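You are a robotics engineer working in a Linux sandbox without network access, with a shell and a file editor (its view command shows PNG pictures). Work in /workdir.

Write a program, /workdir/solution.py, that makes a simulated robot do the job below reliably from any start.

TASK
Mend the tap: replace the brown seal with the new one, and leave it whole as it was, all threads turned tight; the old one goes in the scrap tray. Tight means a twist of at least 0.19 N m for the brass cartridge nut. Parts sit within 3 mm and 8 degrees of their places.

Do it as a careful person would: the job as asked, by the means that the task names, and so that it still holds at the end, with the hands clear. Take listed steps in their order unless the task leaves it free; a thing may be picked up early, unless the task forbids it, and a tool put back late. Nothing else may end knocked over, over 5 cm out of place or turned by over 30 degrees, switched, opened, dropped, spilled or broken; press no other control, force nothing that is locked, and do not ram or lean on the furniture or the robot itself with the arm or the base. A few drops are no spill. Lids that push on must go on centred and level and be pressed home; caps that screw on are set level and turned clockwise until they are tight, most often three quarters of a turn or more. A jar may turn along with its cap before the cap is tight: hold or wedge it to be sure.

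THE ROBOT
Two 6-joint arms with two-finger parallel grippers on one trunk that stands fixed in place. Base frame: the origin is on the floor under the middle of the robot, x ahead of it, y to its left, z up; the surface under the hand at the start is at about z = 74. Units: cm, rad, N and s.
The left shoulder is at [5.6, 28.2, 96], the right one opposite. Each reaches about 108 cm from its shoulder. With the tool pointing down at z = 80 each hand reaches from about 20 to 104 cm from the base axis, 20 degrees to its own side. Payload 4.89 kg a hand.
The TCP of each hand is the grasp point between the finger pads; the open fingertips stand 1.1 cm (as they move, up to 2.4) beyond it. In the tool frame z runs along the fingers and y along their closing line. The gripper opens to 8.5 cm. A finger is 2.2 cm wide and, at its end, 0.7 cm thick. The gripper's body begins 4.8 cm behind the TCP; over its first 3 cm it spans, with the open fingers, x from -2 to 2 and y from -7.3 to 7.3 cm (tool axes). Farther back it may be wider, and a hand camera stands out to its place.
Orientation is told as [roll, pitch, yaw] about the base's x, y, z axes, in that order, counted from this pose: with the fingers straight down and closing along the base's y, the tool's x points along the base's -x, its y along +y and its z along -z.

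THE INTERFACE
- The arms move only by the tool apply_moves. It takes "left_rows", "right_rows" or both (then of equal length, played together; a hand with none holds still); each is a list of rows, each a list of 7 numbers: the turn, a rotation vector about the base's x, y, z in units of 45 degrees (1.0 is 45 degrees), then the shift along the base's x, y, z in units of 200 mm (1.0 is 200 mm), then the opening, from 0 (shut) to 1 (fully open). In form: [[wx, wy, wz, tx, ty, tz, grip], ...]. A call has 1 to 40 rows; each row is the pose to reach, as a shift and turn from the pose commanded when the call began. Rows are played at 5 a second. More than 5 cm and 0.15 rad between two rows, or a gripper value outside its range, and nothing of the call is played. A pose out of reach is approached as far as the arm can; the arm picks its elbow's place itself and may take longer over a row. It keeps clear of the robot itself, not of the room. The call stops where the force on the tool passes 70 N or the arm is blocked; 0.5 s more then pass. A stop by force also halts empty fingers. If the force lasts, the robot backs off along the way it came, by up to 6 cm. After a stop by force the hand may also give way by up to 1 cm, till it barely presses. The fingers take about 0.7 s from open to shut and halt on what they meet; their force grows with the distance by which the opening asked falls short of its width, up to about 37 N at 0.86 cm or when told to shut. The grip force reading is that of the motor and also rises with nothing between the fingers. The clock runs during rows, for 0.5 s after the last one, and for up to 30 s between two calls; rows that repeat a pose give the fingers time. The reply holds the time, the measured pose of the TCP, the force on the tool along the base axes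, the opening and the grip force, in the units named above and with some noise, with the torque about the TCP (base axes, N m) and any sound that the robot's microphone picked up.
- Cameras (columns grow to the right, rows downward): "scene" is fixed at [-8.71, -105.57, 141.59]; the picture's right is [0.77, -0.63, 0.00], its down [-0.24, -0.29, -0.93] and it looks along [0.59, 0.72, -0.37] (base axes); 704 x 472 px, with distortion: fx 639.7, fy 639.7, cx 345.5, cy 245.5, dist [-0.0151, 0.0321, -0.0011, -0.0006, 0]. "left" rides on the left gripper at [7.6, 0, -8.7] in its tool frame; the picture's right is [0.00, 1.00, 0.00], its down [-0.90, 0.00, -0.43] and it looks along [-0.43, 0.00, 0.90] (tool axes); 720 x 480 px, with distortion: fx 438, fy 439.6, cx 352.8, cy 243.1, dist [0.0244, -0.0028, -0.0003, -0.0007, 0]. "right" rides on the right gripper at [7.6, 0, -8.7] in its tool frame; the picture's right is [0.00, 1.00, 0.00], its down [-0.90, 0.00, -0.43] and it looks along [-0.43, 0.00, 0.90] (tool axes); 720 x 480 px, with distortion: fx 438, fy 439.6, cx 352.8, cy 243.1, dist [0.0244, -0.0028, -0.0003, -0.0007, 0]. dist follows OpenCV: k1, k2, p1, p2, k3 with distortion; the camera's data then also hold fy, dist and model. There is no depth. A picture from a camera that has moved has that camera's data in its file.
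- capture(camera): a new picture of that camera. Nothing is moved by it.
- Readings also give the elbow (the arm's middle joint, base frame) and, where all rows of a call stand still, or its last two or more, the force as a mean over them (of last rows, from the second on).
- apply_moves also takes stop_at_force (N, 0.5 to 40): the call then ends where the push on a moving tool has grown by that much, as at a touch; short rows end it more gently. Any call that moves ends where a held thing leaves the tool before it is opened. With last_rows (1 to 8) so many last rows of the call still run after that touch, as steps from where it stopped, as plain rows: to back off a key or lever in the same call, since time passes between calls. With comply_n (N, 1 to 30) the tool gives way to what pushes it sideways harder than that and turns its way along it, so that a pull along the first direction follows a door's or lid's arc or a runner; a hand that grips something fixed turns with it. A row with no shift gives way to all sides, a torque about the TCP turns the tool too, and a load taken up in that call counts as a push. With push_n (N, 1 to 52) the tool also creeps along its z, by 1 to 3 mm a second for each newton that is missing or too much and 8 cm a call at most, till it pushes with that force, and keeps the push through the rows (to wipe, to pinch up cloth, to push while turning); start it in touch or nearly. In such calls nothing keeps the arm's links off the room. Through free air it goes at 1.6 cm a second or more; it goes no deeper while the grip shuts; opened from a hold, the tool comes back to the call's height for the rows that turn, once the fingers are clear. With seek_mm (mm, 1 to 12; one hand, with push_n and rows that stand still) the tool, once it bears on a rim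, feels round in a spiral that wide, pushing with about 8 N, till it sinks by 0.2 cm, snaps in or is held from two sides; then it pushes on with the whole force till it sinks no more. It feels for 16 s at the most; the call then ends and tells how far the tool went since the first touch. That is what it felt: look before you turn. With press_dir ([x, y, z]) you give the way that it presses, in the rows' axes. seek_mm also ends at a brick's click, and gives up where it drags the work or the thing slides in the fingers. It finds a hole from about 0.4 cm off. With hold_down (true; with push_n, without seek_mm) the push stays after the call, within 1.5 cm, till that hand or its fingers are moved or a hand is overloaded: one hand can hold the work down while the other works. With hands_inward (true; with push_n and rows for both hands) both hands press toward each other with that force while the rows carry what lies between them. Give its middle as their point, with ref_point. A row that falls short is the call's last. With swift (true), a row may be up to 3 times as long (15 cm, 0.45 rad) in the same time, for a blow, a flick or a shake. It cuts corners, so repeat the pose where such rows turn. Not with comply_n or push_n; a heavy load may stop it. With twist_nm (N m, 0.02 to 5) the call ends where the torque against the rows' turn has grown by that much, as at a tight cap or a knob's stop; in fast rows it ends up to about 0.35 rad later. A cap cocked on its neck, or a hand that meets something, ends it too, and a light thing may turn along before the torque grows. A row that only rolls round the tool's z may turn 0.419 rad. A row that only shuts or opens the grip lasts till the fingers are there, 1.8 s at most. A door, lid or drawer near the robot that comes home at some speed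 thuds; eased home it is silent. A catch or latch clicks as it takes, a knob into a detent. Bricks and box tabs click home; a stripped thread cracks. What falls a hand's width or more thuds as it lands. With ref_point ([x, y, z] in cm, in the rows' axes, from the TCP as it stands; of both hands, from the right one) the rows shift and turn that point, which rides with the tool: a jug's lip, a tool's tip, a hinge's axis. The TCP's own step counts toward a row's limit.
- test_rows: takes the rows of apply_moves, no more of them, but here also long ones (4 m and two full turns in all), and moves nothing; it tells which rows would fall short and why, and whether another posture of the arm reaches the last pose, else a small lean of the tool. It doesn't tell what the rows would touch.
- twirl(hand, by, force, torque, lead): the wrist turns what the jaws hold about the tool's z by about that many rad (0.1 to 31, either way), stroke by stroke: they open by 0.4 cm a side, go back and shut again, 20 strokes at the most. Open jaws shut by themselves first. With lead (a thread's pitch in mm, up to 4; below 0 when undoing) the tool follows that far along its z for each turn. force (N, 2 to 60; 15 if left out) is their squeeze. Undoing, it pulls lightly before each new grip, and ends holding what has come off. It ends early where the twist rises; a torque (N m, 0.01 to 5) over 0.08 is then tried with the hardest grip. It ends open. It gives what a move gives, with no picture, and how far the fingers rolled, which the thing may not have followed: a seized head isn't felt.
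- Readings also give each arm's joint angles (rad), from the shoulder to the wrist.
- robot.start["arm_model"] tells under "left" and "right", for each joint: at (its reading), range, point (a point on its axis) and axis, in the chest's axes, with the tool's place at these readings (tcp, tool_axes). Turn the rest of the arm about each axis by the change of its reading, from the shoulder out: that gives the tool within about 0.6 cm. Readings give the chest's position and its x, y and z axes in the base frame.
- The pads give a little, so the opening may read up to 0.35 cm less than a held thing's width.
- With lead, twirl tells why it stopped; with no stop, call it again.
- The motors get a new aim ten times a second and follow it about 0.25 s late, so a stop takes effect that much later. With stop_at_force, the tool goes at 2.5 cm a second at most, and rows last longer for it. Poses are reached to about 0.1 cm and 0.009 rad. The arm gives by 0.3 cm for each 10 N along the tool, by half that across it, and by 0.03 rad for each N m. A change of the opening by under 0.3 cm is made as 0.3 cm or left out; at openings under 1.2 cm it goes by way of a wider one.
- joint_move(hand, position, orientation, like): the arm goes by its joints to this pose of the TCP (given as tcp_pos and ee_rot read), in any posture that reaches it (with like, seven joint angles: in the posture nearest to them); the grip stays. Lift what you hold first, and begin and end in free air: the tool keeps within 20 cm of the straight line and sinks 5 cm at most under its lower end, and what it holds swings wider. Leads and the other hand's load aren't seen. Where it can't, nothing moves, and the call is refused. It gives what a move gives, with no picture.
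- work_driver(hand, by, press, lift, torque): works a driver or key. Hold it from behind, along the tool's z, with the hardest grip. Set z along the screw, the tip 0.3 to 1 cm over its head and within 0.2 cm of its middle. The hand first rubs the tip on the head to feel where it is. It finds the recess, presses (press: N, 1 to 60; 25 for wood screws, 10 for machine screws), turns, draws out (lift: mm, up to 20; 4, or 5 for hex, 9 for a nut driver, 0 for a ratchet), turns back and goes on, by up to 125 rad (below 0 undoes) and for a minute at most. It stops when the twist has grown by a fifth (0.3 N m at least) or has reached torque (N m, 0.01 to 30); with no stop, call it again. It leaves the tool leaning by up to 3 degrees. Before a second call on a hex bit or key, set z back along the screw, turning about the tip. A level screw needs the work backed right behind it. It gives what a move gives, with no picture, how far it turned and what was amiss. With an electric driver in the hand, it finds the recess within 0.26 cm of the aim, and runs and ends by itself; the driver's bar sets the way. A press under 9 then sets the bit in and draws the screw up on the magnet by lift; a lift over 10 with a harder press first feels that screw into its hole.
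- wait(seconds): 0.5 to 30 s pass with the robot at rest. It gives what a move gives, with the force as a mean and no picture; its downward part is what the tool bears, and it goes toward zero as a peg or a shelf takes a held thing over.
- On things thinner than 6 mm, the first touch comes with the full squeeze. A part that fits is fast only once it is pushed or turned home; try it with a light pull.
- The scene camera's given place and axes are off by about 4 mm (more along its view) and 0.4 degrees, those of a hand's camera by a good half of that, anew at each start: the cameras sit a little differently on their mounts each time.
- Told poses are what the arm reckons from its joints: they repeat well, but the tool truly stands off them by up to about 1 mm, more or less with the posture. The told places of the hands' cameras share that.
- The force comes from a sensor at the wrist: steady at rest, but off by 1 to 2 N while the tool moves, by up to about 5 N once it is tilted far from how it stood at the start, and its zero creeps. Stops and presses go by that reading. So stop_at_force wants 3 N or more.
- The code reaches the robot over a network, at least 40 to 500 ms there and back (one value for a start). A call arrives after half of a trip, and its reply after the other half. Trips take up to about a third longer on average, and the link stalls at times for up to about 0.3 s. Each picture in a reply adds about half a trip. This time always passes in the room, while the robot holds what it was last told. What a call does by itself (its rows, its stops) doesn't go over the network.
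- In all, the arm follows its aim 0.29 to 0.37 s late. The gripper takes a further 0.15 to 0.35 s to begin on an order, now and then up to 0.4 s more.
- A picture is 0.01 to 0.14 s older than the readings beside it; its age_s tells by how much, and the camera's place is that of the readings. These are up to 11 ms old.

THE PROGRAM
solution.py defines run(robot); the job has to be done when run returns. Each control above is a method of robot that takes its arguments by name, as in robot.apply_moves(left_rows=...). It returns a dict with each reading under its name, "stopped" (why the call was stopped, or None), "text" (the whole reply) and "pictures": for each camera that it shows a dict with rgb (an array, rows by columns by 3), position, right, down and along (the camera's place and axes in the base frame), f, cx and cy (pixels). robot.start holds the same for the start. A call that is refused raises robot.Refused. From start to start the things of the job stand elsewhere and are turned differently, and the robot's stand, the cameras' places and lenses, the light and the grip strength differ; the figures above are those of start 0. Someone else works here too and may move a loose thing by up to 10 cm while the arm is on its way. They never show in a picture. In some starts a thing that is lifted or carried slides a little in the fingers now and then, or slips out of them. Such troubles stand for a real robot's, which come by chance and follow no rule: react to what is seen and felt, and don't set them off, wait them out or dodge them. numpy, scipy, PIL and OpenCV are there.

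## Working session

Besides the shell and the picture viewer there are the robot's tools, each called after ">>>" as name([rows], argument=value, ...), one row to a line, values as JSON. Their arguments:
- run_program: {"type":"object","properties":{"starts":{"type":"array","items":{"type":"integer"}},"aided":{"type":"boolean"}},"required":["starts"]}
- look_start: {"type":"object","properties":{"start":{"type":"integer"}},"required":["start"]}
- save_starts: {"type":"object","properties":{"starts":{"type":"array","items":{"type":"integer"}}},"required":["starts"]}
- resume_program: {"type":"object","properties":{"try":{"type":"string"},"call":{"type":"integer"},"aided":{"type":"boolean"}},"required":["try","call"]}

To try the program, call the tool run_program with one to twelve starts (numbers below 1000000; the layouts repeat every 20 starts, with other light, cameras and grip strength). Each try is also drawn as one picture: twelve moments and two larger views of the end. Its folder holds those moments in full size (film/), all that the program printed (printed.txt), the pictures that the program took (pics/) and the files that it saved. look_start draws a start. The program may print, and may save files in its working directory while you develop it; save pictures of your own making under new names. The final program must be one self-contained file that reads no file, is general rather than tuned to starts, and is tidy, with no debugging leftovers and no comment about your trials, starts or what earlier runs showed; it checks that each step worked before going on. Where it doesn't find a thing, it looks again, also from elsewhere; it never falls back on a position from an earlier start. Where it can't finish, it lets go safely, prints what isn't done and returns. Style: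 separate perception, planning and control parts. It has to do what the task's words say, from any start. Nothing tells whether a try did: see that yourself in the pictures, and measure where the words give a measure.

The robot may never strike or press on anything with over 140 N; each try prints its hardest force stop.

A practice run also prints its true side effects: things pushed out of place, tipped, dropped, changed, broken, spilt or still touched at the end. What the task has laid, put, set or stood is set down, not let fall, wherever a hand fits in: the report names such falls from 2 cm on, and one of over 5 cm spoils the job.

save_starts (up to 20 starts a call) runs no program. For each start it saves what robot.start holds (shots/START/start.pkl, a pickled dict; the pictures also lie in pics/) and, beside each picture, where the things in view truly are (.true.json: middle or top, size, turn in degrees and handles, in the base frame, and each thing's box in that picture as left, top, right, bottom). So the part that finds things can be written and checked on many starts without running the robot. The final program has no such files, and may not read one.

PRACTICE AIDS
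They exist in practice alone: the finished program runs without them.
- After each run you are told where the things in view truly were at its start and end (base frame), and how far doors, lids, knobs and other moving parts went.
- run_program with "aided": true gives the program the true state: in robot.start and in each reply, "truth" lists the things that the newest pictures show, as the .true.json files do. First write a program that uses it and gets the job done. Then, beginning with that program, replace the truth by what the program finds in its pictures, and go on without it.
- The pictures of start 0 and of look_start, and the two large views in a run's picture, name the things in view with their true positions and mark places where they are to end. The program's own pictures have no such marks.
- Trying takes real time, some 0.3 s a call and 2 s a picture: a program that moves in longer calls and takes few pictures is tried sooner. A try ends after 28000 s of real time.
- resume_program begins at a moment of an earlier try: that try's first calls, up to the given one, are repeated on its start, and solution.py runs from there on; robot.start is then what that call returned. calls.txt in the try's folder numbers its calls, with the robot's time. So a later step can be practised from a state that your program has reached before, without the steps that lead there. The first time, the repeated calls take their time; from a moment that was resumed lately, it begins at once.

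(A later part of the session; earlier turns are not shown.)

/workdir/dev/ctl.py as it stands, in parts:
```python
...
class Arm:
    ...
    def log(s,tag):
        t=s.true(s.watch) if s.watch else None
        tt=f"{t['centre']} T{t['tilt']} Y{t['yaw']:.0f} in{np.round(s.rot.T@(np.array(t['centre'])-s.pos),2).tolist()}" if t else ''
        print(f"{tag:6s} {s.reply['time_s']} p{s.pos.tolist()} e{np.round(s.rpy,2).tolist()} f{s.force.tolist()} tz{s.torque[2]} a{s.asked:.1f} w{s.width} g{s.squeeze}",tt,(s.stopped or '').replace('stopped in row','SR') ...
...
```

```bash
cd /workdir; sed -n 205,292p runs/027_start2/printed.txt | cut -c1-200; python - <<'E'
import pickle
for s in (0,2):
    L=pickle.load(open(f'runs/027_start{s}/log.pkl','rb'))
    for l in L:
        if l['tag'] in('end','nut tight','nut gripped'):
            print(s,l['tag'])
            for t in l['truth']:
                if 'centre' in t: print('  ',t['name'],t['centre'],t['size'],t['yaw'],t['tilt'],t['foot_top_z'])
E
```

```text
LOOK seal popped 396.2 p[68.06, -2.02, 89.11] e[-0.01, 0.9, -1.57] f[-0.4, 3.3, -2.4] tz-0.06 a3.2 w5.29 g30.6 [68.1, -1.1, 88.0] T1 Y-89 in[-0.3, 0.05, 1.41]  
OFFSET seal [ 0.08 -0.1 ]
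       398.4 p[68.0, -1.9, 89.11] e[-0.01, 0.9, -1.57] f[-0.4, 3.5, -2.5] tz-0.06 a3.2 w5.29 g31.3 [68.0, -1.0, 88.0] T1 Y-89 in[-0.31, 0.01, 1.39]  
lower  404.4 p[67.99, -1.91, 80.05] e[-0.0, 0.9, -1.57] f[-1.3, 3.8, -1.3] tz-0.08 a3.2 w5.29 g31.2 [68.0, -1.0, 79.0] T0 Y-89 in[-0.26, 0.01, 1.36] SR 25  force on the tool changed by as much as was 
LOOK seal seated True 404.4 p[67.99, -1.91, 80.05] e[-0.0, 0.9, -1.57] f[-1.3, 3.8, -1.3] tz-0.08 a3.2 w5.29 g31.2 [68.0, -1.0, 79.0] T0 Y-89 in[-0.26, 0.01, 1.36] SR 25  force on the tool changed by 
grip   407.1 p[67.99, -1.91, 80.05] e[-0.01, 0.9, -1.57] f[-0.9, 3.6, -2.3] tz-0.09 a6.5 w6.56 g0.0 [68.0, -1.0, 78.9] T0 Y-88 in[-0.34, 0.02, 1.43]  
       409.4 p[67.96, -1.92, 95.06] e[-0.01, 0.9, -1.57] f[0.0, 3.3, -2.8] tz-0.01 a6.5 w6.56 g0.1 [68.0, -1.0, 78.9] T0 Y-88 in[-12.13, 0.11, 10.72]  
LOOK seal after 409.4 p[67.96, -1.92, 95.06] e[-0.01, 0.9, -1.57] f[0.0, 3.3, -2.8] tz-0.01 a6.5 w6.56 g0.1 [68.0, -1.0, 78.9] T0 Y-88 in[-12.13, 0.11, 10.72]  
       412.8 p[68.02, -1.06, 100.04] e[0.0, -0.0, -1.57] f[-0.6, 0.5, -0.7] tz0.04 a6.5 w6.56 g0.2 [68.0, -1.0, 78.9] T0 Y-88 in[0.1, -0.08, 21.14]  
roll   414.8 p[68.01, -1.03, 100.04] e[-0.0, -0.01, 0.0] f[-1.0, -0.4, 0.3] tz0.02 a6.5 w6.56 g0.1 [68.0, -1.0, 78.9] T0 Y-88 in[0.16, 0.09, 21.14]  
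       416.5 p[68.06, -1.04, 94.99] e[-0.0, -0.01, 0.0] f[-0.2, -0.3, 0.5] tz0.05 a8.5 w8.52 g0.1 [38.0, 15.6, 75.7] T1 Y-139 in[30.19, 16.7, 19.03]  
       420.2 p[37.76, 15.84, 94.99] e[0.0, 0.0, -0.87] f[-0.2, -0.6, -0.8] tz0.03 a8.5 w8.52 g0.1 [38.0, 15.6, 75.7] T1 Y-139 in[-0.34, -0.01, 19.29]  
LOOK spout search 420.2 p[37.76, 15.84, 94.99] e[0.0, 0.0, -0.87] f[-0.2, -0.6, -0.8] tz0.03 a8.5 w8.52 g0.1 [38.0, 15.6, 75.7] T1 Y-139 in[-0.34, -0.01, 19.29]  
FOUND spout [38.0, 15.6, 75.7] 1 -139.0
       423.0 p[37.77, 15.84, 94.99] e[0.0, 0.0, -0.86] f[-0.4, -0.5, 0.3] tz0.02 a4.5 w4.52 g0.1 [38.0, 15.6, 75.7] T1 Y-139 in[-0.33, -0.02, 19.29]  
       425.3 p[37.78, 15.9, 82.28] e[0.0, 0.0, -0.86] f[-0.7, 1.0, 0.4] tz0.04 a4.5 w4.52 g0.0 [33.0, 9.7, 75.7] T1 Y-134 in[-1.54, -7.69, 6.56]  
LOOK spout under hand 425.3 p[37.78, 15.9, 82.28] e[0.0, 0.0, -0.86] f[-0.7, 1.0, 0.4] tz0.04 a4.5 w4.52 g0.0 [32.3, 8.8, 75.7] T1 Y-134 in[-1.76, -8.81, 6.56]  
       429.1 p[37.77, 15.89, 78.22] e[-0.01, 0.0, -0.86] f[-0.6, -0.2, 0.5] tz0.05 a4.5 w4.52 g0.0 [32.3, 8.8, 75.7] T1 Y-134 in[-1.77, -8.76, 2.56]  
grip   431.3 p[37.78, 15.89, 78.22] e[-0.01, 0.0, -0.86] f[-0.5, -0.2, 0.5] tz0.05 a0.0 w0.0 g24.4 [32.3, 8.8, 75.7] T1 Y-134 in[-1.77, -8.77, 2.56]  
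LOOK spout gripped 431.3 p[37.78, 15.89, 78.22] e[-0.01, 0.0, -0.86] f[-0.5, -0.2, 0.5] tz0.05 a0.0 w0.0 g24.4 [32.3, 8.8, 75.7] T1 Y-134 in[-1.77, -8.77, 2.56]  
LOST spout
LOOK spout LOST 431.3 p[37.78, 15.89, 78.22] e[-0.01, 0.0, -0.86] f[-0.5, -0.2, 0.5] tz0.05 a0.0 w0.0 g24.4 [32.3, 8.8, 75.7] T1 Y-134 in[-1.77, -8.77, 2.56]  
       435.2 p[37.77, 15.88, 95.0] e[-0.0, 0.0, -0.86] f[-0.2, 0.5, -0.5] tz0.01 a8.5 w8.48 g0.1 [32.3, 8.8, 75.7] T1 Y-134 in[-1.75, -8.72, 19.33]  
       436.9 p[34.57, 19.7, 94.99] e[0.0, 0.0, -0.87] f[-0.3, 0.0, -0.8] tz0.03 a8.5 w8.48 g0.1 [32.3, 8.8, 75.7] T1 Y-134 in[-6.96, -8.74, 19.27]  
LOOK spout search 436.9 p[34.57, 19.7, 94.99] e[0.0, 0.0, -0.87] f[-0.3, 0.0, -0.8] tz0.03 a8.5 w8.48 g0.1 [32.3, 8.8, 75.7] T1 Y-134 in[-6.96, -8.74, 19.27]  
FOUND spout [32.3, 8.8, 75.7] 1 -134.0
       439.6 p[32.0, 9.06, 94.97] e[-0.0, 0.0, -0.77] f[-0.7, 0.5, -0.7] tz0.03 a4.5 w4.49 g0.1 [32.3, 8.8, 75.7] T1 Y-134 in[-0.4, 0.08, 19.27]  
       441.8 p[32.1, 9.0, 82.35] e[-0.0, 0.0, -0.77] f[0.2, 0.6, 0.9] tz0.02 a4.5 w4.49 g0.0 [32.3, 8.8, 75.7] T1 Y-134 in[-0.28, 0.02, 6.65]  
LOOK spout under hand 441.8 p[32.1, 9.0, 82.35] e[-0.0, 0.0, -0.77] f[0.2, 0.6, 0.9] tz0.02 a4.5 w4.49 g0.0 [32.3, 8.8, 75.7] T1 Y-134 in[-0.28, 0.02, 6.65]  
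       445.6 p[32.07, 9.02, 78.22] e[-0.0, 0.0, -0.77] f[-0.4, 0.2, -0.4] tz0.05 a4.5 w4.49 g0.0 [32.3, 8.8, 75.7] T1 Y-134 in[-0.32, 0.01, 2.52]  
grip   447.9 p[32.07, 9.03, 78.22] e[0.0, -0.0, -0.77] f[-0.8, 0.8, -0.2] tz0.05 a0.0 w2.6 g30.7 [32.3, 8.8, 75.7] T1 Y-134 in[-0.32, -0.01, 2.52]  
LOOK spout gripped 447.9 p[32.07, 9.03, 78.22] e[0.0, -0.0, -0.77] f[-0.8, 0.8, -0.2] tz0.05 a0.0 w2.6 g30.7 [32.3, 8.8, 75.7] T1 Y-134 in[-0.32, -0.01, 2.52]  
       451.0 p[32.04, 9.05, 95.03] e[0.0, 0.0, -0.77] f[-0.3, 0.2, -2.4] tz0.03 a0.0 w2.6 g30.5 [32.2, 8.8, 92.5] T1 Y-134 in[-0.29, -0.08, 2.53]  
       454.7 p[64.81, 2.82, 94.97] e[0.0, -0.0, -0.87] f[-1.5, 0.1, -2.6] tz0.01 a0.0 w2.6 g30.7 [65.0, 2.6, 92.4] T1 Y-140 in[-0.29, 0.0, 2.57]  
LOOK spout over tap 454.7 p[64.81, 2.82, 94.97] e[0.0, -0.0, -0.87] f[-1.5, 0.1, -2.6] tz0.01 a0.0 w2.6 g30.7 [65.0, 2.6, 92.4] T1 Y-140 in[-0.29, 0.0, 2.57]  
OFFSET spout [-4.94  0.01  0.01]
       456.9 p[64.84, 2.84, 93.99] e[0.0, -0.0, -0.87] f[-0.5, -0.5, -1.0] tz0.04 a0.0 w2.6 g30.7 [65.0, 2.6, 91.5] T1 Y-140 in[-0.28, -0.03, 2.49]  
lower  463.5 p[64.89, 2.79, 83.53] e[0.0, -0.0, -0.87] f[-0.4, -0.2, -1.6] tz0.05 a0.0 w2.6 g30.6 [65.1, 2.6, 81.0] T1 Y-140 in[-0.28, 0.04, 2.53] SR 29  force on the tool changed by as much as was 
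LOOK spout seated True 463.5 p[64.89, 2.79, 83.53] e[0.0, -0.0, -0.87] f[-0.4, -0.2, -1.6] tz0.05 a0.0 w2.6 g30.6 [65.1, 2.6, 81.0] T1 Y-140 in[-0.28, 0.04, 2.53] SR 29  force on the tool changed by a
grip   466.2 p[64.89, 2.79, 83.54] e[0.0, -0.0, -0.87] f[-0.8, 0.0, 0.0] tz0.04 a4.5 w4.56 g0.0 [65.1, 2.6, 81.0] T1 Y-140 in[-0.28, 0.04, 2.54]  
       468.3 p[64.86, 2.78, 94.98] e[0.0, -0.0, -0.87] f[-0.2, 0.4, -0.1] tz0.03 a4.5 w4.56 g0.0 [65.1, 2.6, 81.0] T1 Y-140 in[-0.26, 0.07, 13.98]  
       470.4 p[64.86, 2.78, 94.97] e[0.0, -0.0, -0.87] f[0.0, -0.5, -0.1] tz0.02 a8.5 w8.52 g0.1 [53.0, -1.0, 74.3] T0 Y-90 in[4.77, -11.52, 20.66]  
       473.1 p[53.08, -0.98, 95.03] e[0.0, -0.0, 0.0] f[-0.6, 1.0, -0.7] tz0.01 a8.5 w8.52 g0.0 [53.0, -1.0, 74.3] T0 Y-90 in[0.16, -0.04, 20.73]  
LOOK bearing search 473.1 p[53.08, -0.98, 95.03] e[0.0, -0.0, 0.0] f[-0.6, 1.0, -0.7] tz0.01 a8.5 w8.52 g0.0 [53.0, -1.0, 74.3] T0 Y-90 in[0.16, -0.04, 20.73]  
FOUND bearing [53.0, -1.0, 74.3] 0 -90.0
       475.2 p[52.98, -0.99, 95.0] e[0.0, 0.0, 0.0] f[-0.3, 1.2, 0.2] tz0.01 a7.0 w7.04 g0.0 [53.0, -1.0, 74.3] T0 Y-90 in[-0.12, -0.01, 20.7]  
       477.5 p[52.98, -1.01, 80.18] e[-0.0, 0.0, 0.0] f[-0.2, 0.7, 0.1] tz0.04 a7.0 w7.04 g0.1 [53.0, -1.0, 74.3] T0 Y-90 in[-0.03, 0.02, 5.88]  
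LOOK bearing under hand 477.5 p[52.98, -1.01, 80.18] e[-0.0, 0.0, 0.0] f[-0.2, 0.7, 0.1] tz0.04 a7.0 w7.04 g0.1 [53.0, -1.0, 74.3] T0 Y-90 in[-0.03, 0.02, 5.88]  
       481.3 p[53.02, -1.0, 76.17] e[-0.0, 0.0, 0.0] f[-0.6, 0.1, 0.0] tz0.03 a7.0 w7.04 g0.0 [53.0, -1.0, 74.3] T0 Y-90 in[0.02, 0.0, 1.87]  
roll   483.4 p[53.0, -1.01, 76.16] e[-0.0, -0.01, -1.57] f[-1.1, 0.0, 0.1] tz0.03 a7.0 w7.04 g0.1 [53.0, -1.0, 74.3] T0 Y-90 in[0.02, 0.0, 1.86]  
grip   485.4 p[53.0, -1.0, 76.18] e[-0.0, -0.01, -1.57] f[-1.4, 0.3, -0.4] tz0.03 a0.0 w5.2 g30.2 [53.0, -1.0, 74.3] T0 Y-90 in[0.01, 0.0, 1.88]  
grip   487.7 p[53.0, -1.0, 76.18] e[-0.0, -0.01, -1.57] f[-1.1, 0.5, -0.2] tz0.03 a7.0 w7.07 g0.1 [53.0, -1.0, 74.3] T0 Y-90 in[0.01, 0.0, 1.88]  
roll   489.8 p[52.99, -1.0, 76.18] e[-0.01, 0.0, -0.0] f[-1.0, 0.7, 0.1] tz0.04 a7.0 w7.07 g0.1 [53.0, -1.0, 74.3] T0 Y-90 in[-0.01, 0.01, 1.88]  
grip   492.1 p[52.99, -0.99, 76.19] e[-0.0, 0.0, -0.01] f[-1.0, 0.3, 0.5] tz0.04 a0.0 w5.2 g30.9 [53.0, -1.0, 74.3] T0 Y-90 in[-0.01, -0.0, 1.89]  
LOOK bearing gripped 492.1 p[52.99, -0.99, 76.19] e[-0.0, 0.0, -0.01] f[-1.0, 0.3, 0.5] tz0.04 a0.0 w5.2 g30.9 [53.0, -1.0, 74.3] T0 Y-90 in[-0.01, -0.0, 1.89]  
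       495.4 p[52.99, -1.03, 94.98] e[-0.0, 0.0, -0.01] f[-0.1, 0.5, -0.3] tz0.04 a0.0 w5.2 g30.8 [53.0, -1.0, 93.1] T0 Y-90 in[-0.01, 0.04, 1.88]  
       497.9 p[68.03, -0.98, 95.01] e[0.0, 0.0, 0.0] f[-0.7, 0.2, 0.0] tz0.02 a0.0 w5.2 g31.0 [68.0, -1.0, 93.1] T1 Y-89 in[0.02, -0.02, 1.91]  
LOOK bearing over tap 497.9 p[68.03, -0.98, 95.01] e[0.0, 0.0, 0.0] f[-0.7, 0.2, 0.0] tz0.02 a0.0 w5.2 g31.0 [68.0, -1.0, 93.1] T1 Y-89 in[0.02, -0.02, 1.91]  
OFFSET bearing [ 0.03 -0.02  0.  ]
       500.3 p[68.01, -0.98, 92.04] e[0.0, 0.0, 0.0] f[-0.7, 0.9, 0.3] tz0.07 a0.0 w5.2 g30.8 [68.0, -1.0, 90.2] T1 Y-89 in[0.0, -0.02, 1.84]  
lower  505.4 p[68.05, -0.97, 84.99] e[0.0, 0.0, 0.0] f[-0.8, 0.3, 1.0] tz0.02 a0.0 w5.2 g30.6 [68.0, -1.0, 83.2] T1 Y-89 in[0.05, -0.03, 1.79] SR 20  force on the tool changed by as much as was 
LOOK bearing seated True 505.4 p[68.05, -0.97, 84.99] e[0.0, 0.0, 0.0] f[-0.8, 0.3, 1.0] tz0.02 a0.0 w5.2 g30.6 [68.0, -1.0, 83.2] T1 Y-89 in[0.05, -0.03, 1.79] SR 20  force on the tool changed by as 
grip   508.1 p[68.05, -0.98, 85.0] e[0.0, 0.0, 0.0] f[-0.2, 0.1, 0.2] tz0.02 a7.0 w7.07 g0.0 [68.0, -1.0, 83.2] T1 Y-90 in[0.05, -0.02, 1.8]  
       510.2 p[68.05, -0.98, 95.05] e[0.0, 0.0, 0.0] f[-0.3, 0.8, -0.7] tz0.03 a7.0 w7.07 g0.1 [68.0, -1.0, 83.2] T1 Y-90 in[0.03, -0.04, 11.85]  
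       512.0 p[68.04, -1.01, 94.89] e[0.0, 0.0, 0.0] f[-0.4, 0.7, -0.2] tz0.04 a8.5 w8.52 g0.0 [53.0, 11.0, 75.5] T0 Y-36 in[14.97, 12.02, 19.44]  
       514.7 p[53.04, 11.04, 95.06] e[0.0, 0.0, 0.0] f[-0.6, 0.7, -0.1] tz0.03 a8.5 w8.52 g0.0 [53.0, 11.0, 75.5] T0 Y-36 in[0.04, -0.04, 19.56]  
LOOK nut search 514.7 p[53.04, 11.04, 95.06] e[0.0, 0.0, 0.0] f[-0.6, 0.7, -0.1] tz0.03 a8.5 w8.52 g0.0 [53.0, 11.0, 75.5] T0 Y-36 in[0.04, -0.04, 19.56]  
FOUND nut [53.0, 11.0, 75.5] 0 -36.0
       517.5 p[53.06, 11.03, 95.06] e[0.0, 0.0, -0.0] f[-0.6, 0.7, -0.2] tz0.03 a6.5 w6.53 g0.1 [53.0, 11.0, 75.5] T0 Y-36 in[0.06, -0.03, 19.56]  
       519.7 p[52.89, 10.93, 81.04] e[-0.0, -0.0, 0.0] f[0.2, -0.3, 0.2] tz0.03 a6.5 w6.53 g0.1 [53.0, 11.0, 75.5] T0 Y-36 in[-0.08, 0.09, 5.54]  
LOOK nut under hand 519.7 p[52.89, 10.93, 81.04] e[-0.0, -0.0, 0.0] f[0.2, -0.3, 0.2] tz0.03 a6.5 w6.53 g0.1 [53.0, 11.0, 75.5] T0 Y-36 in[-0.08, 0.09, 5.54]  
       523.3 p[53.03, 11.03, 77.06] e[-0.0, 0.0, -0.0] f[-0.1, 0.4, 0.9] tz0.04 a6.5 w6.53 g0.1 [53.0, 11.0, 75.5] T0 Y-36 in[0.02, -0.02, 1.56]  
roll   525.4 p[53.04, 11.03, 77.08] e[0.0, -0.0, -1.58] f[0.1, 0.0, -0.5] tz0.03 a6.5 w6.53 g0.0 [53.0, 11.0, 75.5] T0 Y-36 in[-0.03, -0.04, 1.58]  
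grip   527.6 p[53.04, 11.03, 77.08] e[0.0, -0.0, -1.57] f[0.5, 0.1, -0.2] tz0.04 a0.0 w4.91 g30.7 [53.0, 11.0, 75.5] T0 Y-37 in[-0.03, -0.04, 1.58]  
grip   529.9 p[53.04, 11.03, 77.08] e[0.0, -0.0, -1.57] f[0.5, 0.0, -0.4] tz0.03 a6.5 w6.53 g0.0 [53.0, 11.0, 75.5] T0 Y-37 in[-0.03, -0.04, 1.58]  
roll   532.0 p[53.04, 11.04, 77.1] e[0.0, -0.01, -0.0] f[-0.6, 0.8, 0.1] tz0.01 a6.5 w6.53 g0.1 [53.0, 11.0, 75.5] T0 Y-37 in[0.05, -0.04, 1.6]  
grip   534.7 p[53.03, 11.03, 77.1] e[0.0, -0.0, -0.0] f[-0.5, 0.7, 0.3] tz0.01 a0.0 w4.91 g30.6 [53.0, 11.0, 75.5] T0 Y-37 in[0.04, -0.03, 1.6]  
LOOK nut gripped 534.7 p[53.03, 11.03, 77.1] e[0.0, -0.0, -0.0] f[-0.5, 0.7, 0.3] tz0.01 a0.0 w4.91 g30.6 [53.0, 11.0, 75.5] T0 Y-37 in[0.04, -0.03, 1.6]  
       537.8 p[53.0, 11.0, 94.93] e[0.0, -0.0, -0.0] f[0.0, 0.5, -0.6] tz0.02 a0.0 w4.91 g30.5 [53.0, 11.0, 93.3] T0 Y-37 in[0.01, 0.0, 1.63]  
       540.5 p[68.09, -0.97, 95.01] e[-0.0, -0.0, -0.0] f[-1.1, 0.2, -0.8] tz0.05 a0.0 w4.91 g30.8 [68.1, -1.0, 93.4] T0 Y-37 in[-0.01, -0.02, 1.61]  
LOOK nut over tap 540.5 p[68.09, -0.97, 95.01] e[-0.0, -0.0, -0.0] f[-1.1, 0.2, -0.8] tz0.05 a0.0 w4.91 g30.8 [68.1, -1.0, 93.4] T0 Y-37 in[-0.01, -0.02, 1.61]  
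OFFSET nut [-0.01 -0.03  0.  ]
       542.7 p[68.0, -0.96, 92.51] e[0.0, 0.0, 0.0] f[-0.6, 1.1, -0.7] tz0.03 a0.0 w4.91 g30.9 [68.0, -1.0, 90.9] T0 Y-36 in[0.0, -0.04, 1.61]  
lower  546.6 p[67.93, -0.92, 87.61] e[0.0, 0.0, 0.0] f[-1.3, 0.6, -0.2] tz0.05 a0.0 w4.91 g31.4 [67.9, -0.9, 86.0] T0 Y-36 in[0.03, 0.02, 1.61] SR 15  force on the tool changed by as much as was 
LOOK nut seated True 546.6 p[67.93, -0.92, 87.61] e[0.0, 0.0, 0.0] f[-1.3, 0.6, -0.2] tz0.05 a0.0 w4.91 g31.4 [67.9, -0.9, 86.0] T0 Y-36 in[0.03, 0.02, 1.61] SR 15  force on the tool changed by as muc
grip   549.3 p[67.94, -0.92, 87.62] e[0.0, 0.0, 0.0] f[-1.1, 0.5, -0.4] tz0.03 a6.2 w6.21 g0.1 [68.0, -1.0, 85.7] T0 Y-36 in[-0.06, -0.09, 1.92]  
roll   551.8 p[67.98, -0.97, 87.61] e[-0.0, 0.0, 2.38] f[0.1, 0.1, 0.1] tz0.04 a6.2 w6.24 g0.1 [68.0, -1.0, 85.7] T0 Y-36 in[0.03, 0.02, 1.91]  
       553.2 p[67.99, -0.96, 87.18] e[-0.0, 0.0, 2.37] f[-0.3, 0.7, 0.6] tz0.02 a6.2 w6.21 g0.1 [68.0, -1.0, 85.7] T0 Y-36 in[0.03, 0.03, 1.48]  
0 nut gripped
   new seal [73.6, -24.3, 75.7] [5.3, 5.3, 0.7] -114.0 0 [75.4, 76.1]
   chrome spout [65.0, 7.6, 81.0] [5.2, 14.4, 3.5] -140.0 1 [79.1, 82.9]
   white bearing ring [68.0, 4.0, 83.2] [5.2, 5.2, 0.7] -90.0 1 [82.8, 83.6]
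   chrome dome [53.0, 28.0, 75.8] [5.6, 5.6, 3.6] -90.0 0 [74.0, 77.6]
   blue cartridge [68.0, 4.0, 86.0] [3.5, 3.5, 6.4] -90.0 0 [82.8, 89.2]
   brass cartridge nut [68.0, 4.0, 85.0] [4.9, 4.9, 3.0] -90.0 0 [83.5, 86.5]
   tap lever [37.8, 4.0, 75.3] [4.4, 11.0, 2.6] -90.0 0 [74.0, 76.6]
   brown seal [68.0, 4.0, 79.0] [5.3, 5.3, 0.7] -90.0 1 [78.6, 79.4]
   seal rest [73.6, -24.3, 74.7] [9.0, 7.0, 1.4] -114.0 0 [74.0, 75.4]
   scrap tray [71.0, 34.0, 75.2] [17.0, 12.0, 2.4] -90.0 0 [74.0, 76.4]
   flow meter [61.2, 60.9, 79.3] [2.5, 2.5, 7.0] -90.0 0 [75.8, 82.8]
   tap leaflet [92.2, -32.3, 87.3] [42.0, 19.3, 26.5] -86.0 0 [74.0, 100.5]
   flow meter [61.2, 67.5, 79.3] [2.5, 2.5, 7.0] -90.0 0 [75.8, 82.8]
0 nut gripped
   new seal [68.1, 3.9, 79.0] [5.3, 5.3, 0.7] -90.0 1 [78.6, 79.4]
   chrome spout [65.0, 7.5, 81.0] [5.2, 14.4, 3.5] -140.0 1 [79.1, 82.9]
   white bearing ring [68.0, 4.0, 83.2] [5.2, 5.2, 0.7] -90.0 1 [82.8, 83.6]
   chrome dome [53.0, 28.0, 75.8] [5.6, 5.6, 3.6] -90.0 0 [74.0, 77.6]
   brass cartridge nut [53.1, 16.0, 75.5] [4.9, 4.9, 3.0] -38.0 0 [74.0, 77.0]
   tap lever [37.8, 4.0, 75.3] [4.4, 11.0, 2.6] -90.0 0 [74.0, 76.6]
   brown seal [71.1, 33.2, 74.7] [5.3, 5.3, 0.7] -90.0 0 [74.4, 75.1]
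   scrap tray [71.1, 34.0, 75.2] [17.0, 12.0, 2.4] -90.0 0 [74.0, 76.4]
   flow meter [61.2, 60.9, 79.3] [2.5, 2.5, 7.0] -90.0 0 [75.8, 82.8]
   flow meter [61.2, 67.5, 79.3] [2.5, 2.5, 7.0] -90.0 0 [75.8, 82.8]
0 nut tight
   new seal [68.0, 3.9, 79.0] [5.3, 5.3, 0.7] -90.0 1 [78.6, 79.4]
   chrome spout [65.0, 7.6, 81.0] [5.2, 14.4, 3.5] -140.0 1 [79.1, 82.9]
   white bearing ring [68.0, 4.0, 83.2] [5.2, 5.2, 0.7] -91.0 1 [82.8, 83.6]
   chrome dome [53.0, 28.0, 75.8] [5.6, 5.6, 3.6] -90.0 0 [74.0, 77.6]
   blue cartridge [68.0, 4.0, 86.0] [3.5, 3.5, 6.4] -90.0 0 [82.8, 89.2]
   brass cartridge nut [68.0, 4.0, 85.0] [4.9, 4.9, 3.0] -84.0 0 [83.5, 86.5]
   tap lever [37.8, 4.0, 75.3] [4.4, 11.0, 2.6] -90.0 0 [74.0, 76.6]
   brown seal [71.1, 33.2, 74.7] [5.3, 5.3, 0.7] -90.0 0 [74.4, 75.1]
   seal rest [73.8, -24.3, 74.7] [9.0, 7.0, 1.4] -114.0 0 [74.0, 75.4]
   scrap tray [71.1, 34.0, 75.2] [17.0, 12.0, 2.4] -90.0 0 [74.0, 76.4]
   flow meter [61.2, 60.9, 79.3] [2.5, 2.5, 7.0] -90.0 0 [75.8, 82.8]
   tap leaflet [92.2, -32.3, 87.3] [42.0, 19.3, 26.5] -86.0 0 [74.0, 100.5]
   flow meter [61.2, 67.5, 79.3] [2.5, 2.5, 7.0] -90.0 0 [75.8, 82.8]
0 end
   new seal [68.0, 3.9, 79.0] [5.3, 5.3, 0.7] -90.0 1 [78.6, 79.4]
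   chrome spout [65.0, 7.5, 81.0] [5.2, 14.4, 3.5] -140.0 1 [79.1, 82.9]
   white bearing ring [68.0, 4.0, 83.2] [5.2, 5.2, 0.7] -91.0 1 [82.8, 83.6]
   chrome dome [68.0, 4.0, 85.4] [5.6, 5.6, 3.6] -90.0 0 [83.5, 87.2]
   brass cartridge nut [68.0, 4.0, 85.0] [4.9, 4.9, 3.0] -84.0 0 [83.5, 86.5]
   tap lever [64.7, 4.0, 88.7] [4.4, 11.0, 2.6] -90.0 0 [87.4, 90.1]
   brown seal [71.1, 33.2, 74.7] [5.3, 5.3, 0.7] -90.0 0 [74.4, 75.1]
   seal rest [73.8, -24.3, 74.7] [9.0, 7.0, 1.4] -114.0 0 [74.0, 75.4]
   scrap tray [71.1, 34.0, 75.2] [17.0, 12.0, 2.4] -90.0 0 [74.0, 76.4]
   flow meter [61.2, 60.9, 79.3] [2.5, 2.5, 7.0] -90.0 0 [75.8, 82.8]
   flow meter [61.2, 67.5, 79.3] [2.5, 2.5, 7.0] -90.0 0 [75.8, 82.8]
2 nut gripped
   new seal [58.6, -19.0, 75.7] [5.3, 5.3, 0.7] -89.0 0 [75.4, 76.1]
   chrome spout [65.0, 2.6, 81.0] [5.2, 14.4, 3.5] -140.0 1 [79.1, 82.9]
   white bearing ring [68.0, -1.0, 83.2] [5.2, 5.2, 0.7] -90.0 1 [82.8, 83.6]
   chrome dome [53.0, 23.1, 75.8] [5.6, 5.6, 3.6] -90.0 0 [74.0, 77.6]
   blue cartridge [68.0, -1.0, 86.0] [3.5, 3.5, 6.4] -90.0 0 [82.8, 89.2]
   brass cartridge nut [68.0, -1.0, 85.0] [4.9, 4.9, 3.0] -90.0 0 [83.5, 86.5]
   tap lever [37.6, -1.0, 75.3] [4.4, 11.0, 2.6] -90.0 0 [74.0, 76.6]
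   brown seal [68.0, -1.0, 79.0] [5.3, 5.3, 0.7] -90.0 1 [78.6, 79.4]
   seal rest [58.6, -19.0, 74.7] [9.0, 7.0, 1.4] -89.0 0 [74.0, 75.4]
   tap leaflet [88.3, -24.7, 87.3] [42.0, 19.3, 26.5] -104.0 0 [74.0, 100.5]
   scrap tray [71.0, 29.0, 75.2] [17.0, 12.0, 2.4] -90.0 0 [74.0, 76.4]
   flow meter [61.2, 55.9, 79.3] [2.5, 2.5, 7.0] -90.0 0 [75.8, 82.8]
   flow meter [61.2, 62.5, 79.3] [2.5, 2.5, 7.0] -90.0 0 [75.8, 82.8]
   flow meter [61.2, 69.1, 79.3] [2.5, 2.5, 7.0] -90.0 0 [75.8, 82.8]
2 nut gripped
   new seal [68.0, -1.0, 79.0] [5.3, 5.3, 0.7] -89.0 1 [78.6, 79.4]
   chrome spout [65.1, 2.6, 81.0] [5.2, 14.4, 3.5] -140.0 1 [79.1, 82.9]
   chrome dome [53.0, 23.1, 75.8] [5.6, 5.6, 3.6] -90.0 0 [74.0, 77.6]
   brass cartridge nut [53.0, 11.0, 75.5] [4.9, 4.9, 3.0] -37.0 0 [74.0, 77.0]
   tap lever [37.6, -1.0, 75.3] [4.4, 11.0, 2.6] -90.0 0 [74.0, 76.6]
   brown seal [71.1, 28.0, 74.7] [5.3, 5.3, 0.7] -90.0 0 [74.4, 75.1]
   scrap tray [71.0, 29.0, 75.2] [17.0, 12.0, 2.4] -90.0 0 [74.0, 76.4]
   seal rest [58.8, -18.9, 74.7] [9.0, 7.0, 1.4] -89.0 0 [74.0, 75.4]
   flow meter [61.2, 55.9, 79.3] [2.5, 2.5, 7.0] -90.0 0 [75.8, 82.8]
2 nut tight
   new seal [67.9, -1.1, 79.0] [5.3, 5.3, 0.7] -90.0 1 [78.6, 79.4]
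   chrome spout [65.1, 2.6, 81.0] [5.2, 14.4, 3.5] -142.0 1 [79.1, 82.9]
   white bearing ring [68.0, -1.0, 83.2] [5.2, 5.2, 0.7] -92.0 1 [82.8, 83.6]
   chrome dome [53.0, 23.1, 75.8] [5.6, 5.6, 3.6] -90.0 0 [74.0, 77.6]
   blue cartridge [68.0, -1.0, 86.0] [3.5, 3.5, 6.4] -90.0 0 [82.8, 89.3]
   brass cartridge nut [68.0, -1.0, 85.1] [4.9, 4.9, 3.0] -27.0 0 [83.6, 86.6]
   tap lever [37.6, -1.0, 75.3] [4.4, 11.0, 2.6] -90.0 0 [74.0, 76.6]
   brown seal [71.1, 28.0, 74.7] [5.3, 5.3, 0.7] -90.0 0 [74.4, 75.1]
   seal rest [58.8, -18.9, 74.7] [9.0, 7.0, 1.4] -89.0 0 [74.0, 75.4]
   tap leaflet [88.3, -24.7, 87.3] [42.0, 19.3, 26.5] -104.0 0 [74.0, 100.5]
   scrap tray [71.0, 29.0, 75.2] [17.0, 12.0, 2.4] -90.0 0 [74.0, 76.4]
   flow meter [61.2, 55.9, 79.3] [2.5, 2.5, 7.0] -90.0 0 [75.8, 82.8]
2 end
   new seal [67.9, -1.1, 79.0] [5.3, 5.3, 0.7] -90.0 1 [78.6, 79.4]
   chrome spout [65.1, 2.6, 81.0] [5.2, 14.4, 3.5] -142.0 1 [79.1, 82.9]
   chrome dome [68.0, -1.0, 85.4] [5.6, 5.6, 3.6] -90.0 0 [83.6, 87.2]
   brass cartridge nut [68.0, -1.0, 85.1] [4.9, 4.9, 3.0] -27.0 0 [83.6, 86.6]
   tap lever [64.7, -1.0, 88.8] [4.4, 11.0, 2.6] -89.0 1 [87.4, 90.1]
   brown seal [71.1, 28.0, 74.7] [5.3, 5.3, 0.7] -90.0 0 [74.4, 75.1]
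   seal rest [58.8, -18.9, 74.7] [9.0, 7.0, 1.4] -89.0 0 [74.0, 75.4]
   tap leaflet [88.3, -24.7, 87.3] [42.0, 19.3, 26.5] -104.0 0 [74.0, 100.5]
   scrap tray [71.0, 29.0, 75.2] [17.0, 12.0, 2.4] -90.0 0 [74.0, 76.4]
   flow meter [61.2, 55.9, 79.3] [2.5, 2.5, 7.0] -90.0 0 [75.8, 82.8]
```

View /workdir/pics/a.png

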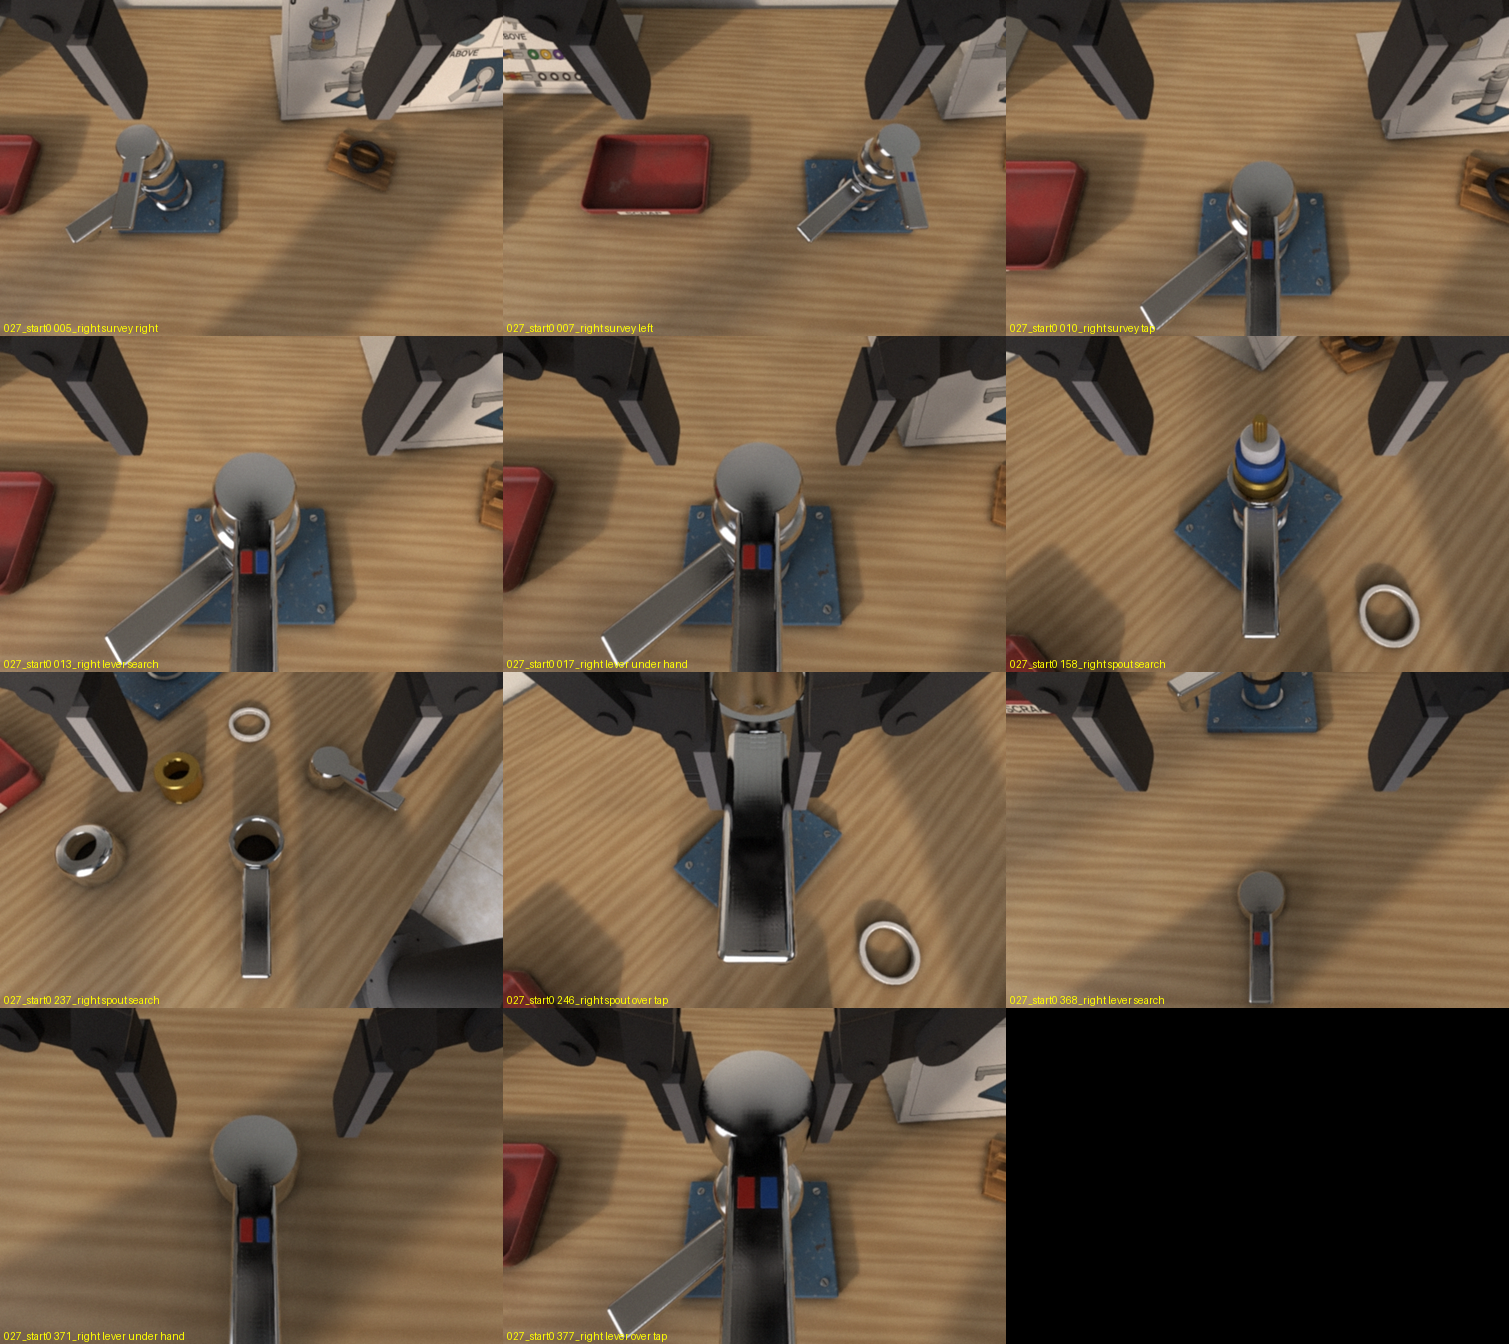

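```bash
cd /workdir; for s in 0 1 4 5 6 7 8; do echo start $s; grep -A9 "^AXIS" runs/027_start$s/printed.txt | grep "^roll" | sed -n 2,5p | awk '{print $2,$(NF-12),$(NF-11),$(NF-10),$(NF-9),$(NF-8),$(NF-7),$(NF-6),$(NF-5),$(NF-4),$(NF-3)}'; done; for s in 6 7 8; do grep -B9 "nut tight" runs/027_start$s/printed.txt | cut -c1-170; done; ls runs/027_start0; tail -5 runs/027_start0/calls.txt
```

```text
start 0
94.3 -0.2] tz-0.35 a0.0 w4.92 g36.0 [68.0, 4.0, 85.1] T0 Y-85
95.7 -0.4] tz-0.28 a0.0 w4.92 g36.4 [68.0, 4.0, 85.1] T0 Y-79
97.0 -0.3] tz-0.2 a0.0 w4.92 g36.2 [68.0, 4.0, 85.1] T0 Y-73
101.4 0.5] tz-0.05 a0.0 w4.92 g36.0 [68.0, 4.0, 85.2] T0 Y-178
start 1
99.2 0.1] tz-0.35 a0.0 w4.92 g38.4 [68.0, -6.0, 85.1] T0 Y-85
100.6 0.6] tz-0.27 a0.0 w4.92 g37.5 [68.0, -6.0, 85.1] T0 Y-79
102.1 0.7] tz-0.17 a0.0 w4.92 g37.9 [68.0, -6.0, 85.1] T0 Y-73
106.7 2.4] tz-0.04 a0.0 w4.92 g37.9 [68.0, -6.0, 85.2] T0 Y-178
start 4
102.9 -0.1] tz-0.32 a0.0 w4.92 g38.9 [68.0, -6.0, 85.1] T0 Y-85
104.4 -0.7] tz-0.29 a0.0 w4.92 g38.8 [68.0, -6.0, 85.1] T0 Y-79
105.9 0.5] tz-0.18 a0.0 w4.92 g39.2 [68.0, -6.0, 85.1] T0 Y-73
110.5 -1.6] tz0.02 a0.0 w4.92 g39.5 [68.0, -6.0, 85.2] T0 Y-178
start 5
109.4 3.1] tz-0.34 a0.0 w4.91 g31.4 [68.0, -6.0, 85.1] T0 Y-85
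111.0 2.6] tz-0.29 a0.0 w4.91 g31.2 [68.0, -6.0, 85.1] T0 Y-79
112.7 3.4] tz-0.2 a0.0 w4.91 g31.3 [68.0, -6.0, 85.1] T0 Y-73
117.7 1.8] tz-0.05 a0.0 w4.91 g31.0 [68.0, -6.0, 85.2] T0 Y-178
start 6
93.7 -0.1] tz-0.36 a0.0 w4.91 g38.6 [73.0, -11.0, 85.1] T0 Y-85
95.0 0.0] tz-0.28 a0.0 w4.91 g39.1 [73.0, -11.0, 85.1] T0 Y-79
96.4 -0.2] tz-0.19 a0.0 w4.91 g39.3 [73.0, -11.0, 85.1] T0 Y-73
100.8 -0.8] tz-0.03 a0.0 w4.91 g39.4 [73.0, -11.0, 85.2] T0 Y-178
start 7
111.4 0.2] tz-0.36 a0.0 w4.92 g32.8 [68.0, 9.0, 85.1] T0 Y-85
113.0 0.2] tz-0.29 a0.0 w4.92 g32.3 [68.0, 9.0, 85.1] T0 Y-79
114.7 0.2] tz-0.21 a0.0 w4.92 g32.9 [68.0, 9.0, 85.1] T0 Y-73
119.5 1.6] tz-0.04 a0.0 w4.92 g32.1 [68.0, 9.0, 85.2] T0 Y-178
start 8
99.3 -0.1] tz-0.33 a0.0 w4.93 g39.0 [68.0, 9.0, 85.1] T0 Y-85
100.8 0.1] tz-0.26 a0.0 w4.93 g39.0 [68.0, 9.0, 85.1] T0 Y-79
102.2 0.5] tz-0.18 a0.0 w4.93 g38.8 [68.0, 9.0, 85.1] T0 Y-73
106.7 -0.3] tz0.01 a0.0 w4.93 g38.8 [68.0, 9.0, 85.2] T0 Y-178
roll   531.3 p[72.99, -10.95, 86.47] e[-0.0, -0.0, 0.01] f[-1.3, 0.6, 0.2] tz0.03 a0.0 w4.91 g38.8 [73.0, -11.0, 85.0] T0 Y-57 in[-0.0, -0.05, 1.47]  
roll   532.7 p[72.99, -10.95, 86.47] e[-0.0, -0.0, -0.05] f[-1.5, -0.7, 0.0] tz0.01 a0.0 w4.91 g38.6 [73.0, -11.0, 85.0] T0 Y-60 in[-0.01, -0.05, 1.47]  
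roll   534.0 p[72.98, -10.95, 86.47] e[-0.0, -0.0, -0.11] f[-0.3, -0.1, 0.3] tz-0.02 a0.0 w4.91 g38.5 [73.0, -11.0, 85.0] T0 Y-63 in[-0.02, -0.04, 1.47]  
roll   535.4 p[72.98, -10.95, 86.47] e[0.0, -0.0, -0.17] f[0.5, 0.6, -0.4] tz-0.01 a0.0 w4.91 g38.8 [73.0, -11.0, 85.0] T0 Y-67 in[-0.02, -0.05, 1.47]  
roll   536.8 p[72.98, -10.95, 86.47] e[0.0, -0.0, -0.23] f[-0.6, -0.8, 0.9] tz-0.03 a0.0 w4.91 g38.8 [73.0, -11.0, 85.0] T0 Y-70 in[-0.02, -0.04, 1.47]  
roll   539.1 p[72.98, -10.95, 86.47] e[0.0, -0.0, -0.29] f[0.4, 0.0, -0.2] tz-0.03 a0.0 w4.91 g38.6 [73.0, -11.0, 85.0] T0 Y-74 in[-0.03, -0.04, 1.47]  
roll   540.6 p[72.99, -10.95, 86.47] e[0.0, -0.0, -0.35] f[-2.0, -0.4, 0.8] tz0.04 a0.0 w4.91 g39.0 [73.0, -11.0, 85.0] T0 Y-77 in[-0.02, -0.04, 1.47]  
roll   542.9 p[72.99, -10.95, 86.47] e[0.0, -0.0, -0.4] f[-0.7, -0.1, 0.0] tz0.52 a0.0 w4.91 g38.3 [73.0, -11.0, 85.0] T0 Y-79 in[-0.02, -0.04, 1.47]  
wait   544.0 p[72.99, -10.95, 86.47] e[0.0, -0.0, -0.4] f[-0.5, -0.6, 0.0] tz0.55 a0.0 w4.91 g38.5 [73.0, -11.0, 85.0] T0 Y-79 in[-0.02, -0.04, 1.47]  
LOOK nut tight 544.0 p[72.99, -10.95, 86.47] e[0.0, -0.0, -0.4] f[-0.5, -0.6, 0.0] tz0.55 a0.0 w4.91 g38.5 [73.0, -11.0, 85.0] T0 Y-79 in[-0.02, -0.04, 1.47]  
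roll   588.6 p[67.67, 9.06, 86.51] e[-0.0, -0.0, -0.11] f[-5.5, 1.1, 1.6] tz0.04 a0.0 w4.92 g32.0 [68.0, 9.0, 85.0] T0 Y-66 in[-0.33, -0.02, 1.51]  
roll   590.2 p[67.68, 9.08, 86.5] e[-0.0, -0.0, -0.17] f[-5.0, 0.8, 0.4] tz0.04 a0.0 w4.92 g32.2 [68.0, 9.0, 85.0] T0 Y-69 in[-0.32, -0.02, 1.5]  
roll   591.8 p[67.68, 9.09, 86.5] e[-0.0, -0.0, -0.23] f[-6.1, 3.5, 1.1] tz0.03 a0.0 w4.92 g32.1 [68.0, 9.0, 85.0] T0 Y-73 in[-0.33, -0.01, 1.5]  
roll   593.4 p[67.72, 9.1, 86.49] e[-0.0, -0.0, -0.29] f[-5.2, 3.7, 0.7] tz0.04 a0.0 w4.92 g31.6 [68.0, 9.0, 85.0] T0 Y-76 in[-0.29, -0.01, 1.49]  
roll   595.0 p[67.73, 9.11, 86.49] e[0.0, -0.0, -0.35] f[-2.4, 5.1, 1.6] tz0.05 a0.0 w4.92 g32.4 [68.0, 9.0, 85.0] T0 Y-80 in[-0.29, -0.01, 1.49]  
roll   596.6 p[67.73, 9.12, 86.49] e[0.0, -0.0, -0.41] f[-2.6, 5.3, 0.2] tz0.06 a0.0 w4.92 g32.1 [68.0, 9.0, 85.0] T0 Y-83 in[-0.29, -0.0, 1.49]  
roll   598.3 p[67.75, 9.14, 86.48] e[0.0, -0.0, -0.47] f[-1.9, 5.2, -0.2] tz0.04 a0.0 w4.92 g32.1 [68.0, 9.0, 85.0] T0 Y-87 in[-0.28, -0.01, 1.48]  
roll   599.9 p[67.79, 9.11, 86.45] e[0.0, -0.0, -0.52] f[-1.4, 4.0, 0.5] tz0.55 a0.0 w4.92 g31.9 [68.0, 9.0, 85.0] T0 Y-87 in[-0.23, 0.01, 1.45]  
wait   601.2 p[67.79, 9.11, 86.45] e[0.0, -0.0, -0.52] f[-1.7, 4.0, 0.7] tz0.57 a0.0 w4.92 g31.2 [68.0, 9.0, 85.0] T0 Y-87 in[-0.23, 0.01, 1.45]  
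LOOK nut tight 601.2 p[67.79, 9.11, 86.45] e[0.0, -0.0, -0.52] f[-1.7, 4.0, 0.7] tz0.57 a0.0 w4.92 g31.2 [68.0, 9.0, 85.0] T0 Y-87 in[-0.23, 0.01, 1.45]  
       531.0 p[67.95, 9.05, 86.63] e[0.0, -0.0, 2.37] f[-0.6, -0.2, 2.6] tz-0.04 a0.0 w4.93 g39.6 [68.0, 9.0, 85.1] T0 Y46 in[0.07, -0.01, 1.53]  
roll   533.4 p[67.93, 9.04, 86.53] e[-0.0, 0.0, -0.18] f[-1.6, 2.7, 1.2] tz-0.02 a0.0 w4.93 g38.7 [68.0, 9.0, 85.0] T0 Y-75 in[-0.08, -0.02, 1.53] SR 9  torque grew by th
roll   534.8 p[67.93, 9.04, 86.53] e[-0.0, 0.01, -0.24] f[-2.4, -0.9, 0.2] tz0.04 a0.0 w4.93 g38.9 [68.0, 9.0, 85.0] T0 Y-78 in[-0.09, -0.01, 1.53]  
roll   536.2 p[67.94, 9.04, 86.52] e[-0.0, 0.01, -0.3] f[-4.5, -2.7, 1.7] tz0.04 a0.0 w4.93 g38.5 [68.0, 9.0, 85.0] T0 Y-81 in[-0.09, -0.01, 1.52]  
roll   537.7 p[67.94, 9.04, 86.52] e[-0.0, 0.01, -0.36] f[-3.2, -1.4, 0.6] tz0.0 a0.0 w4.93 g39.1 [68.0, 9.0, 85.0] T0 Y-85 in[-0.08, -0.01, 1.52]  
roll   539.1 p[67.94, 9.04, 86.52] e[-0.0, 0.01, -0.42] f[-1.4, -0.7, 1.8] tz-0.03 a0.0 w4.93 g38.6 [68.0, 9.0, 85.0] T0 Y-88 in[-0.08, -0.01, 1.52]  
roll   540.6 p[67.94, 9.04, 86.52] e[-0.0, 0.01, -0.48] f[-1.5, -0.7, 1.8] tz0.0 a0.0 w4.93 g38.7 [68.0, 9.0, 85.0] T0 Y-91 in[-0.09, -0.0, 1.52]  
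roll   542.0 p[67.93, 9.04, 86.52] e[-0.0, 0.01, -0.52] f[0.2, 0.0, 0.6] tz0.47 a0.0 w4.93 g38.6 [68.0, 9.0, 85.0] T0 Y-94 in[-0.09, 0.0, 1.52]  
wait   543.3 p[67.93, 9.04, 86.52] e[-0.0, 0.01, -0.53] f[0.1, -0.1, 0.4] tz0.43 a0.0 w4.93 g39.0 [68.0, 9.0, 85.0] T0 Y-94 in[-0.09, 0.0, 1.52]  
LOOK nut tight 543.3 p[67.93, 9.04, 86.52] e[-0.0, 0.01, -0.53] f[0.1, -0.1, 0.4] tz0.43 a0.0 w4.93 g39.0 [68.0, 9.0, 85.0] T0 Y-94 in[-0.09, 0.0, 1.52]  
calls.txt
film
film.png
log.pkl
pics
printed.txt
solution.py
343 590.8 s apply_moves
344 592.2 s apply_moves
345 593.6 s apply_moves
346 595.0 s apply_moves
347 595.1 s capture
```

```bash
cd /workdir; for r in 018 019 020 021 022 024 025 026; do echo == $r; grep -c . runs/${r}_start3/printed.txt; grep "^roll\|^wait\|twirl" runs/${r}_start3/printed.txt | awk '{ if ($0 ~ /tz-?0\.[1-9]/) print }' | cut -c1-190 | head -20; done
```

```text
== 018
40
== 019
39
== 020
24
== 021
47
wait   t643.5 z86.6 yaw0.909 f[-0.2, 0.2, -0.7] tz-0.16 ask0.00 w4.93 gf36.5 [63.0, -1.0, 85.0] tilt0 y141.0 intool[ 0.07 -0.07  1.6 ] dz-1.60  
== 022
34
== 024
51
== 025
38
== 026
14
```

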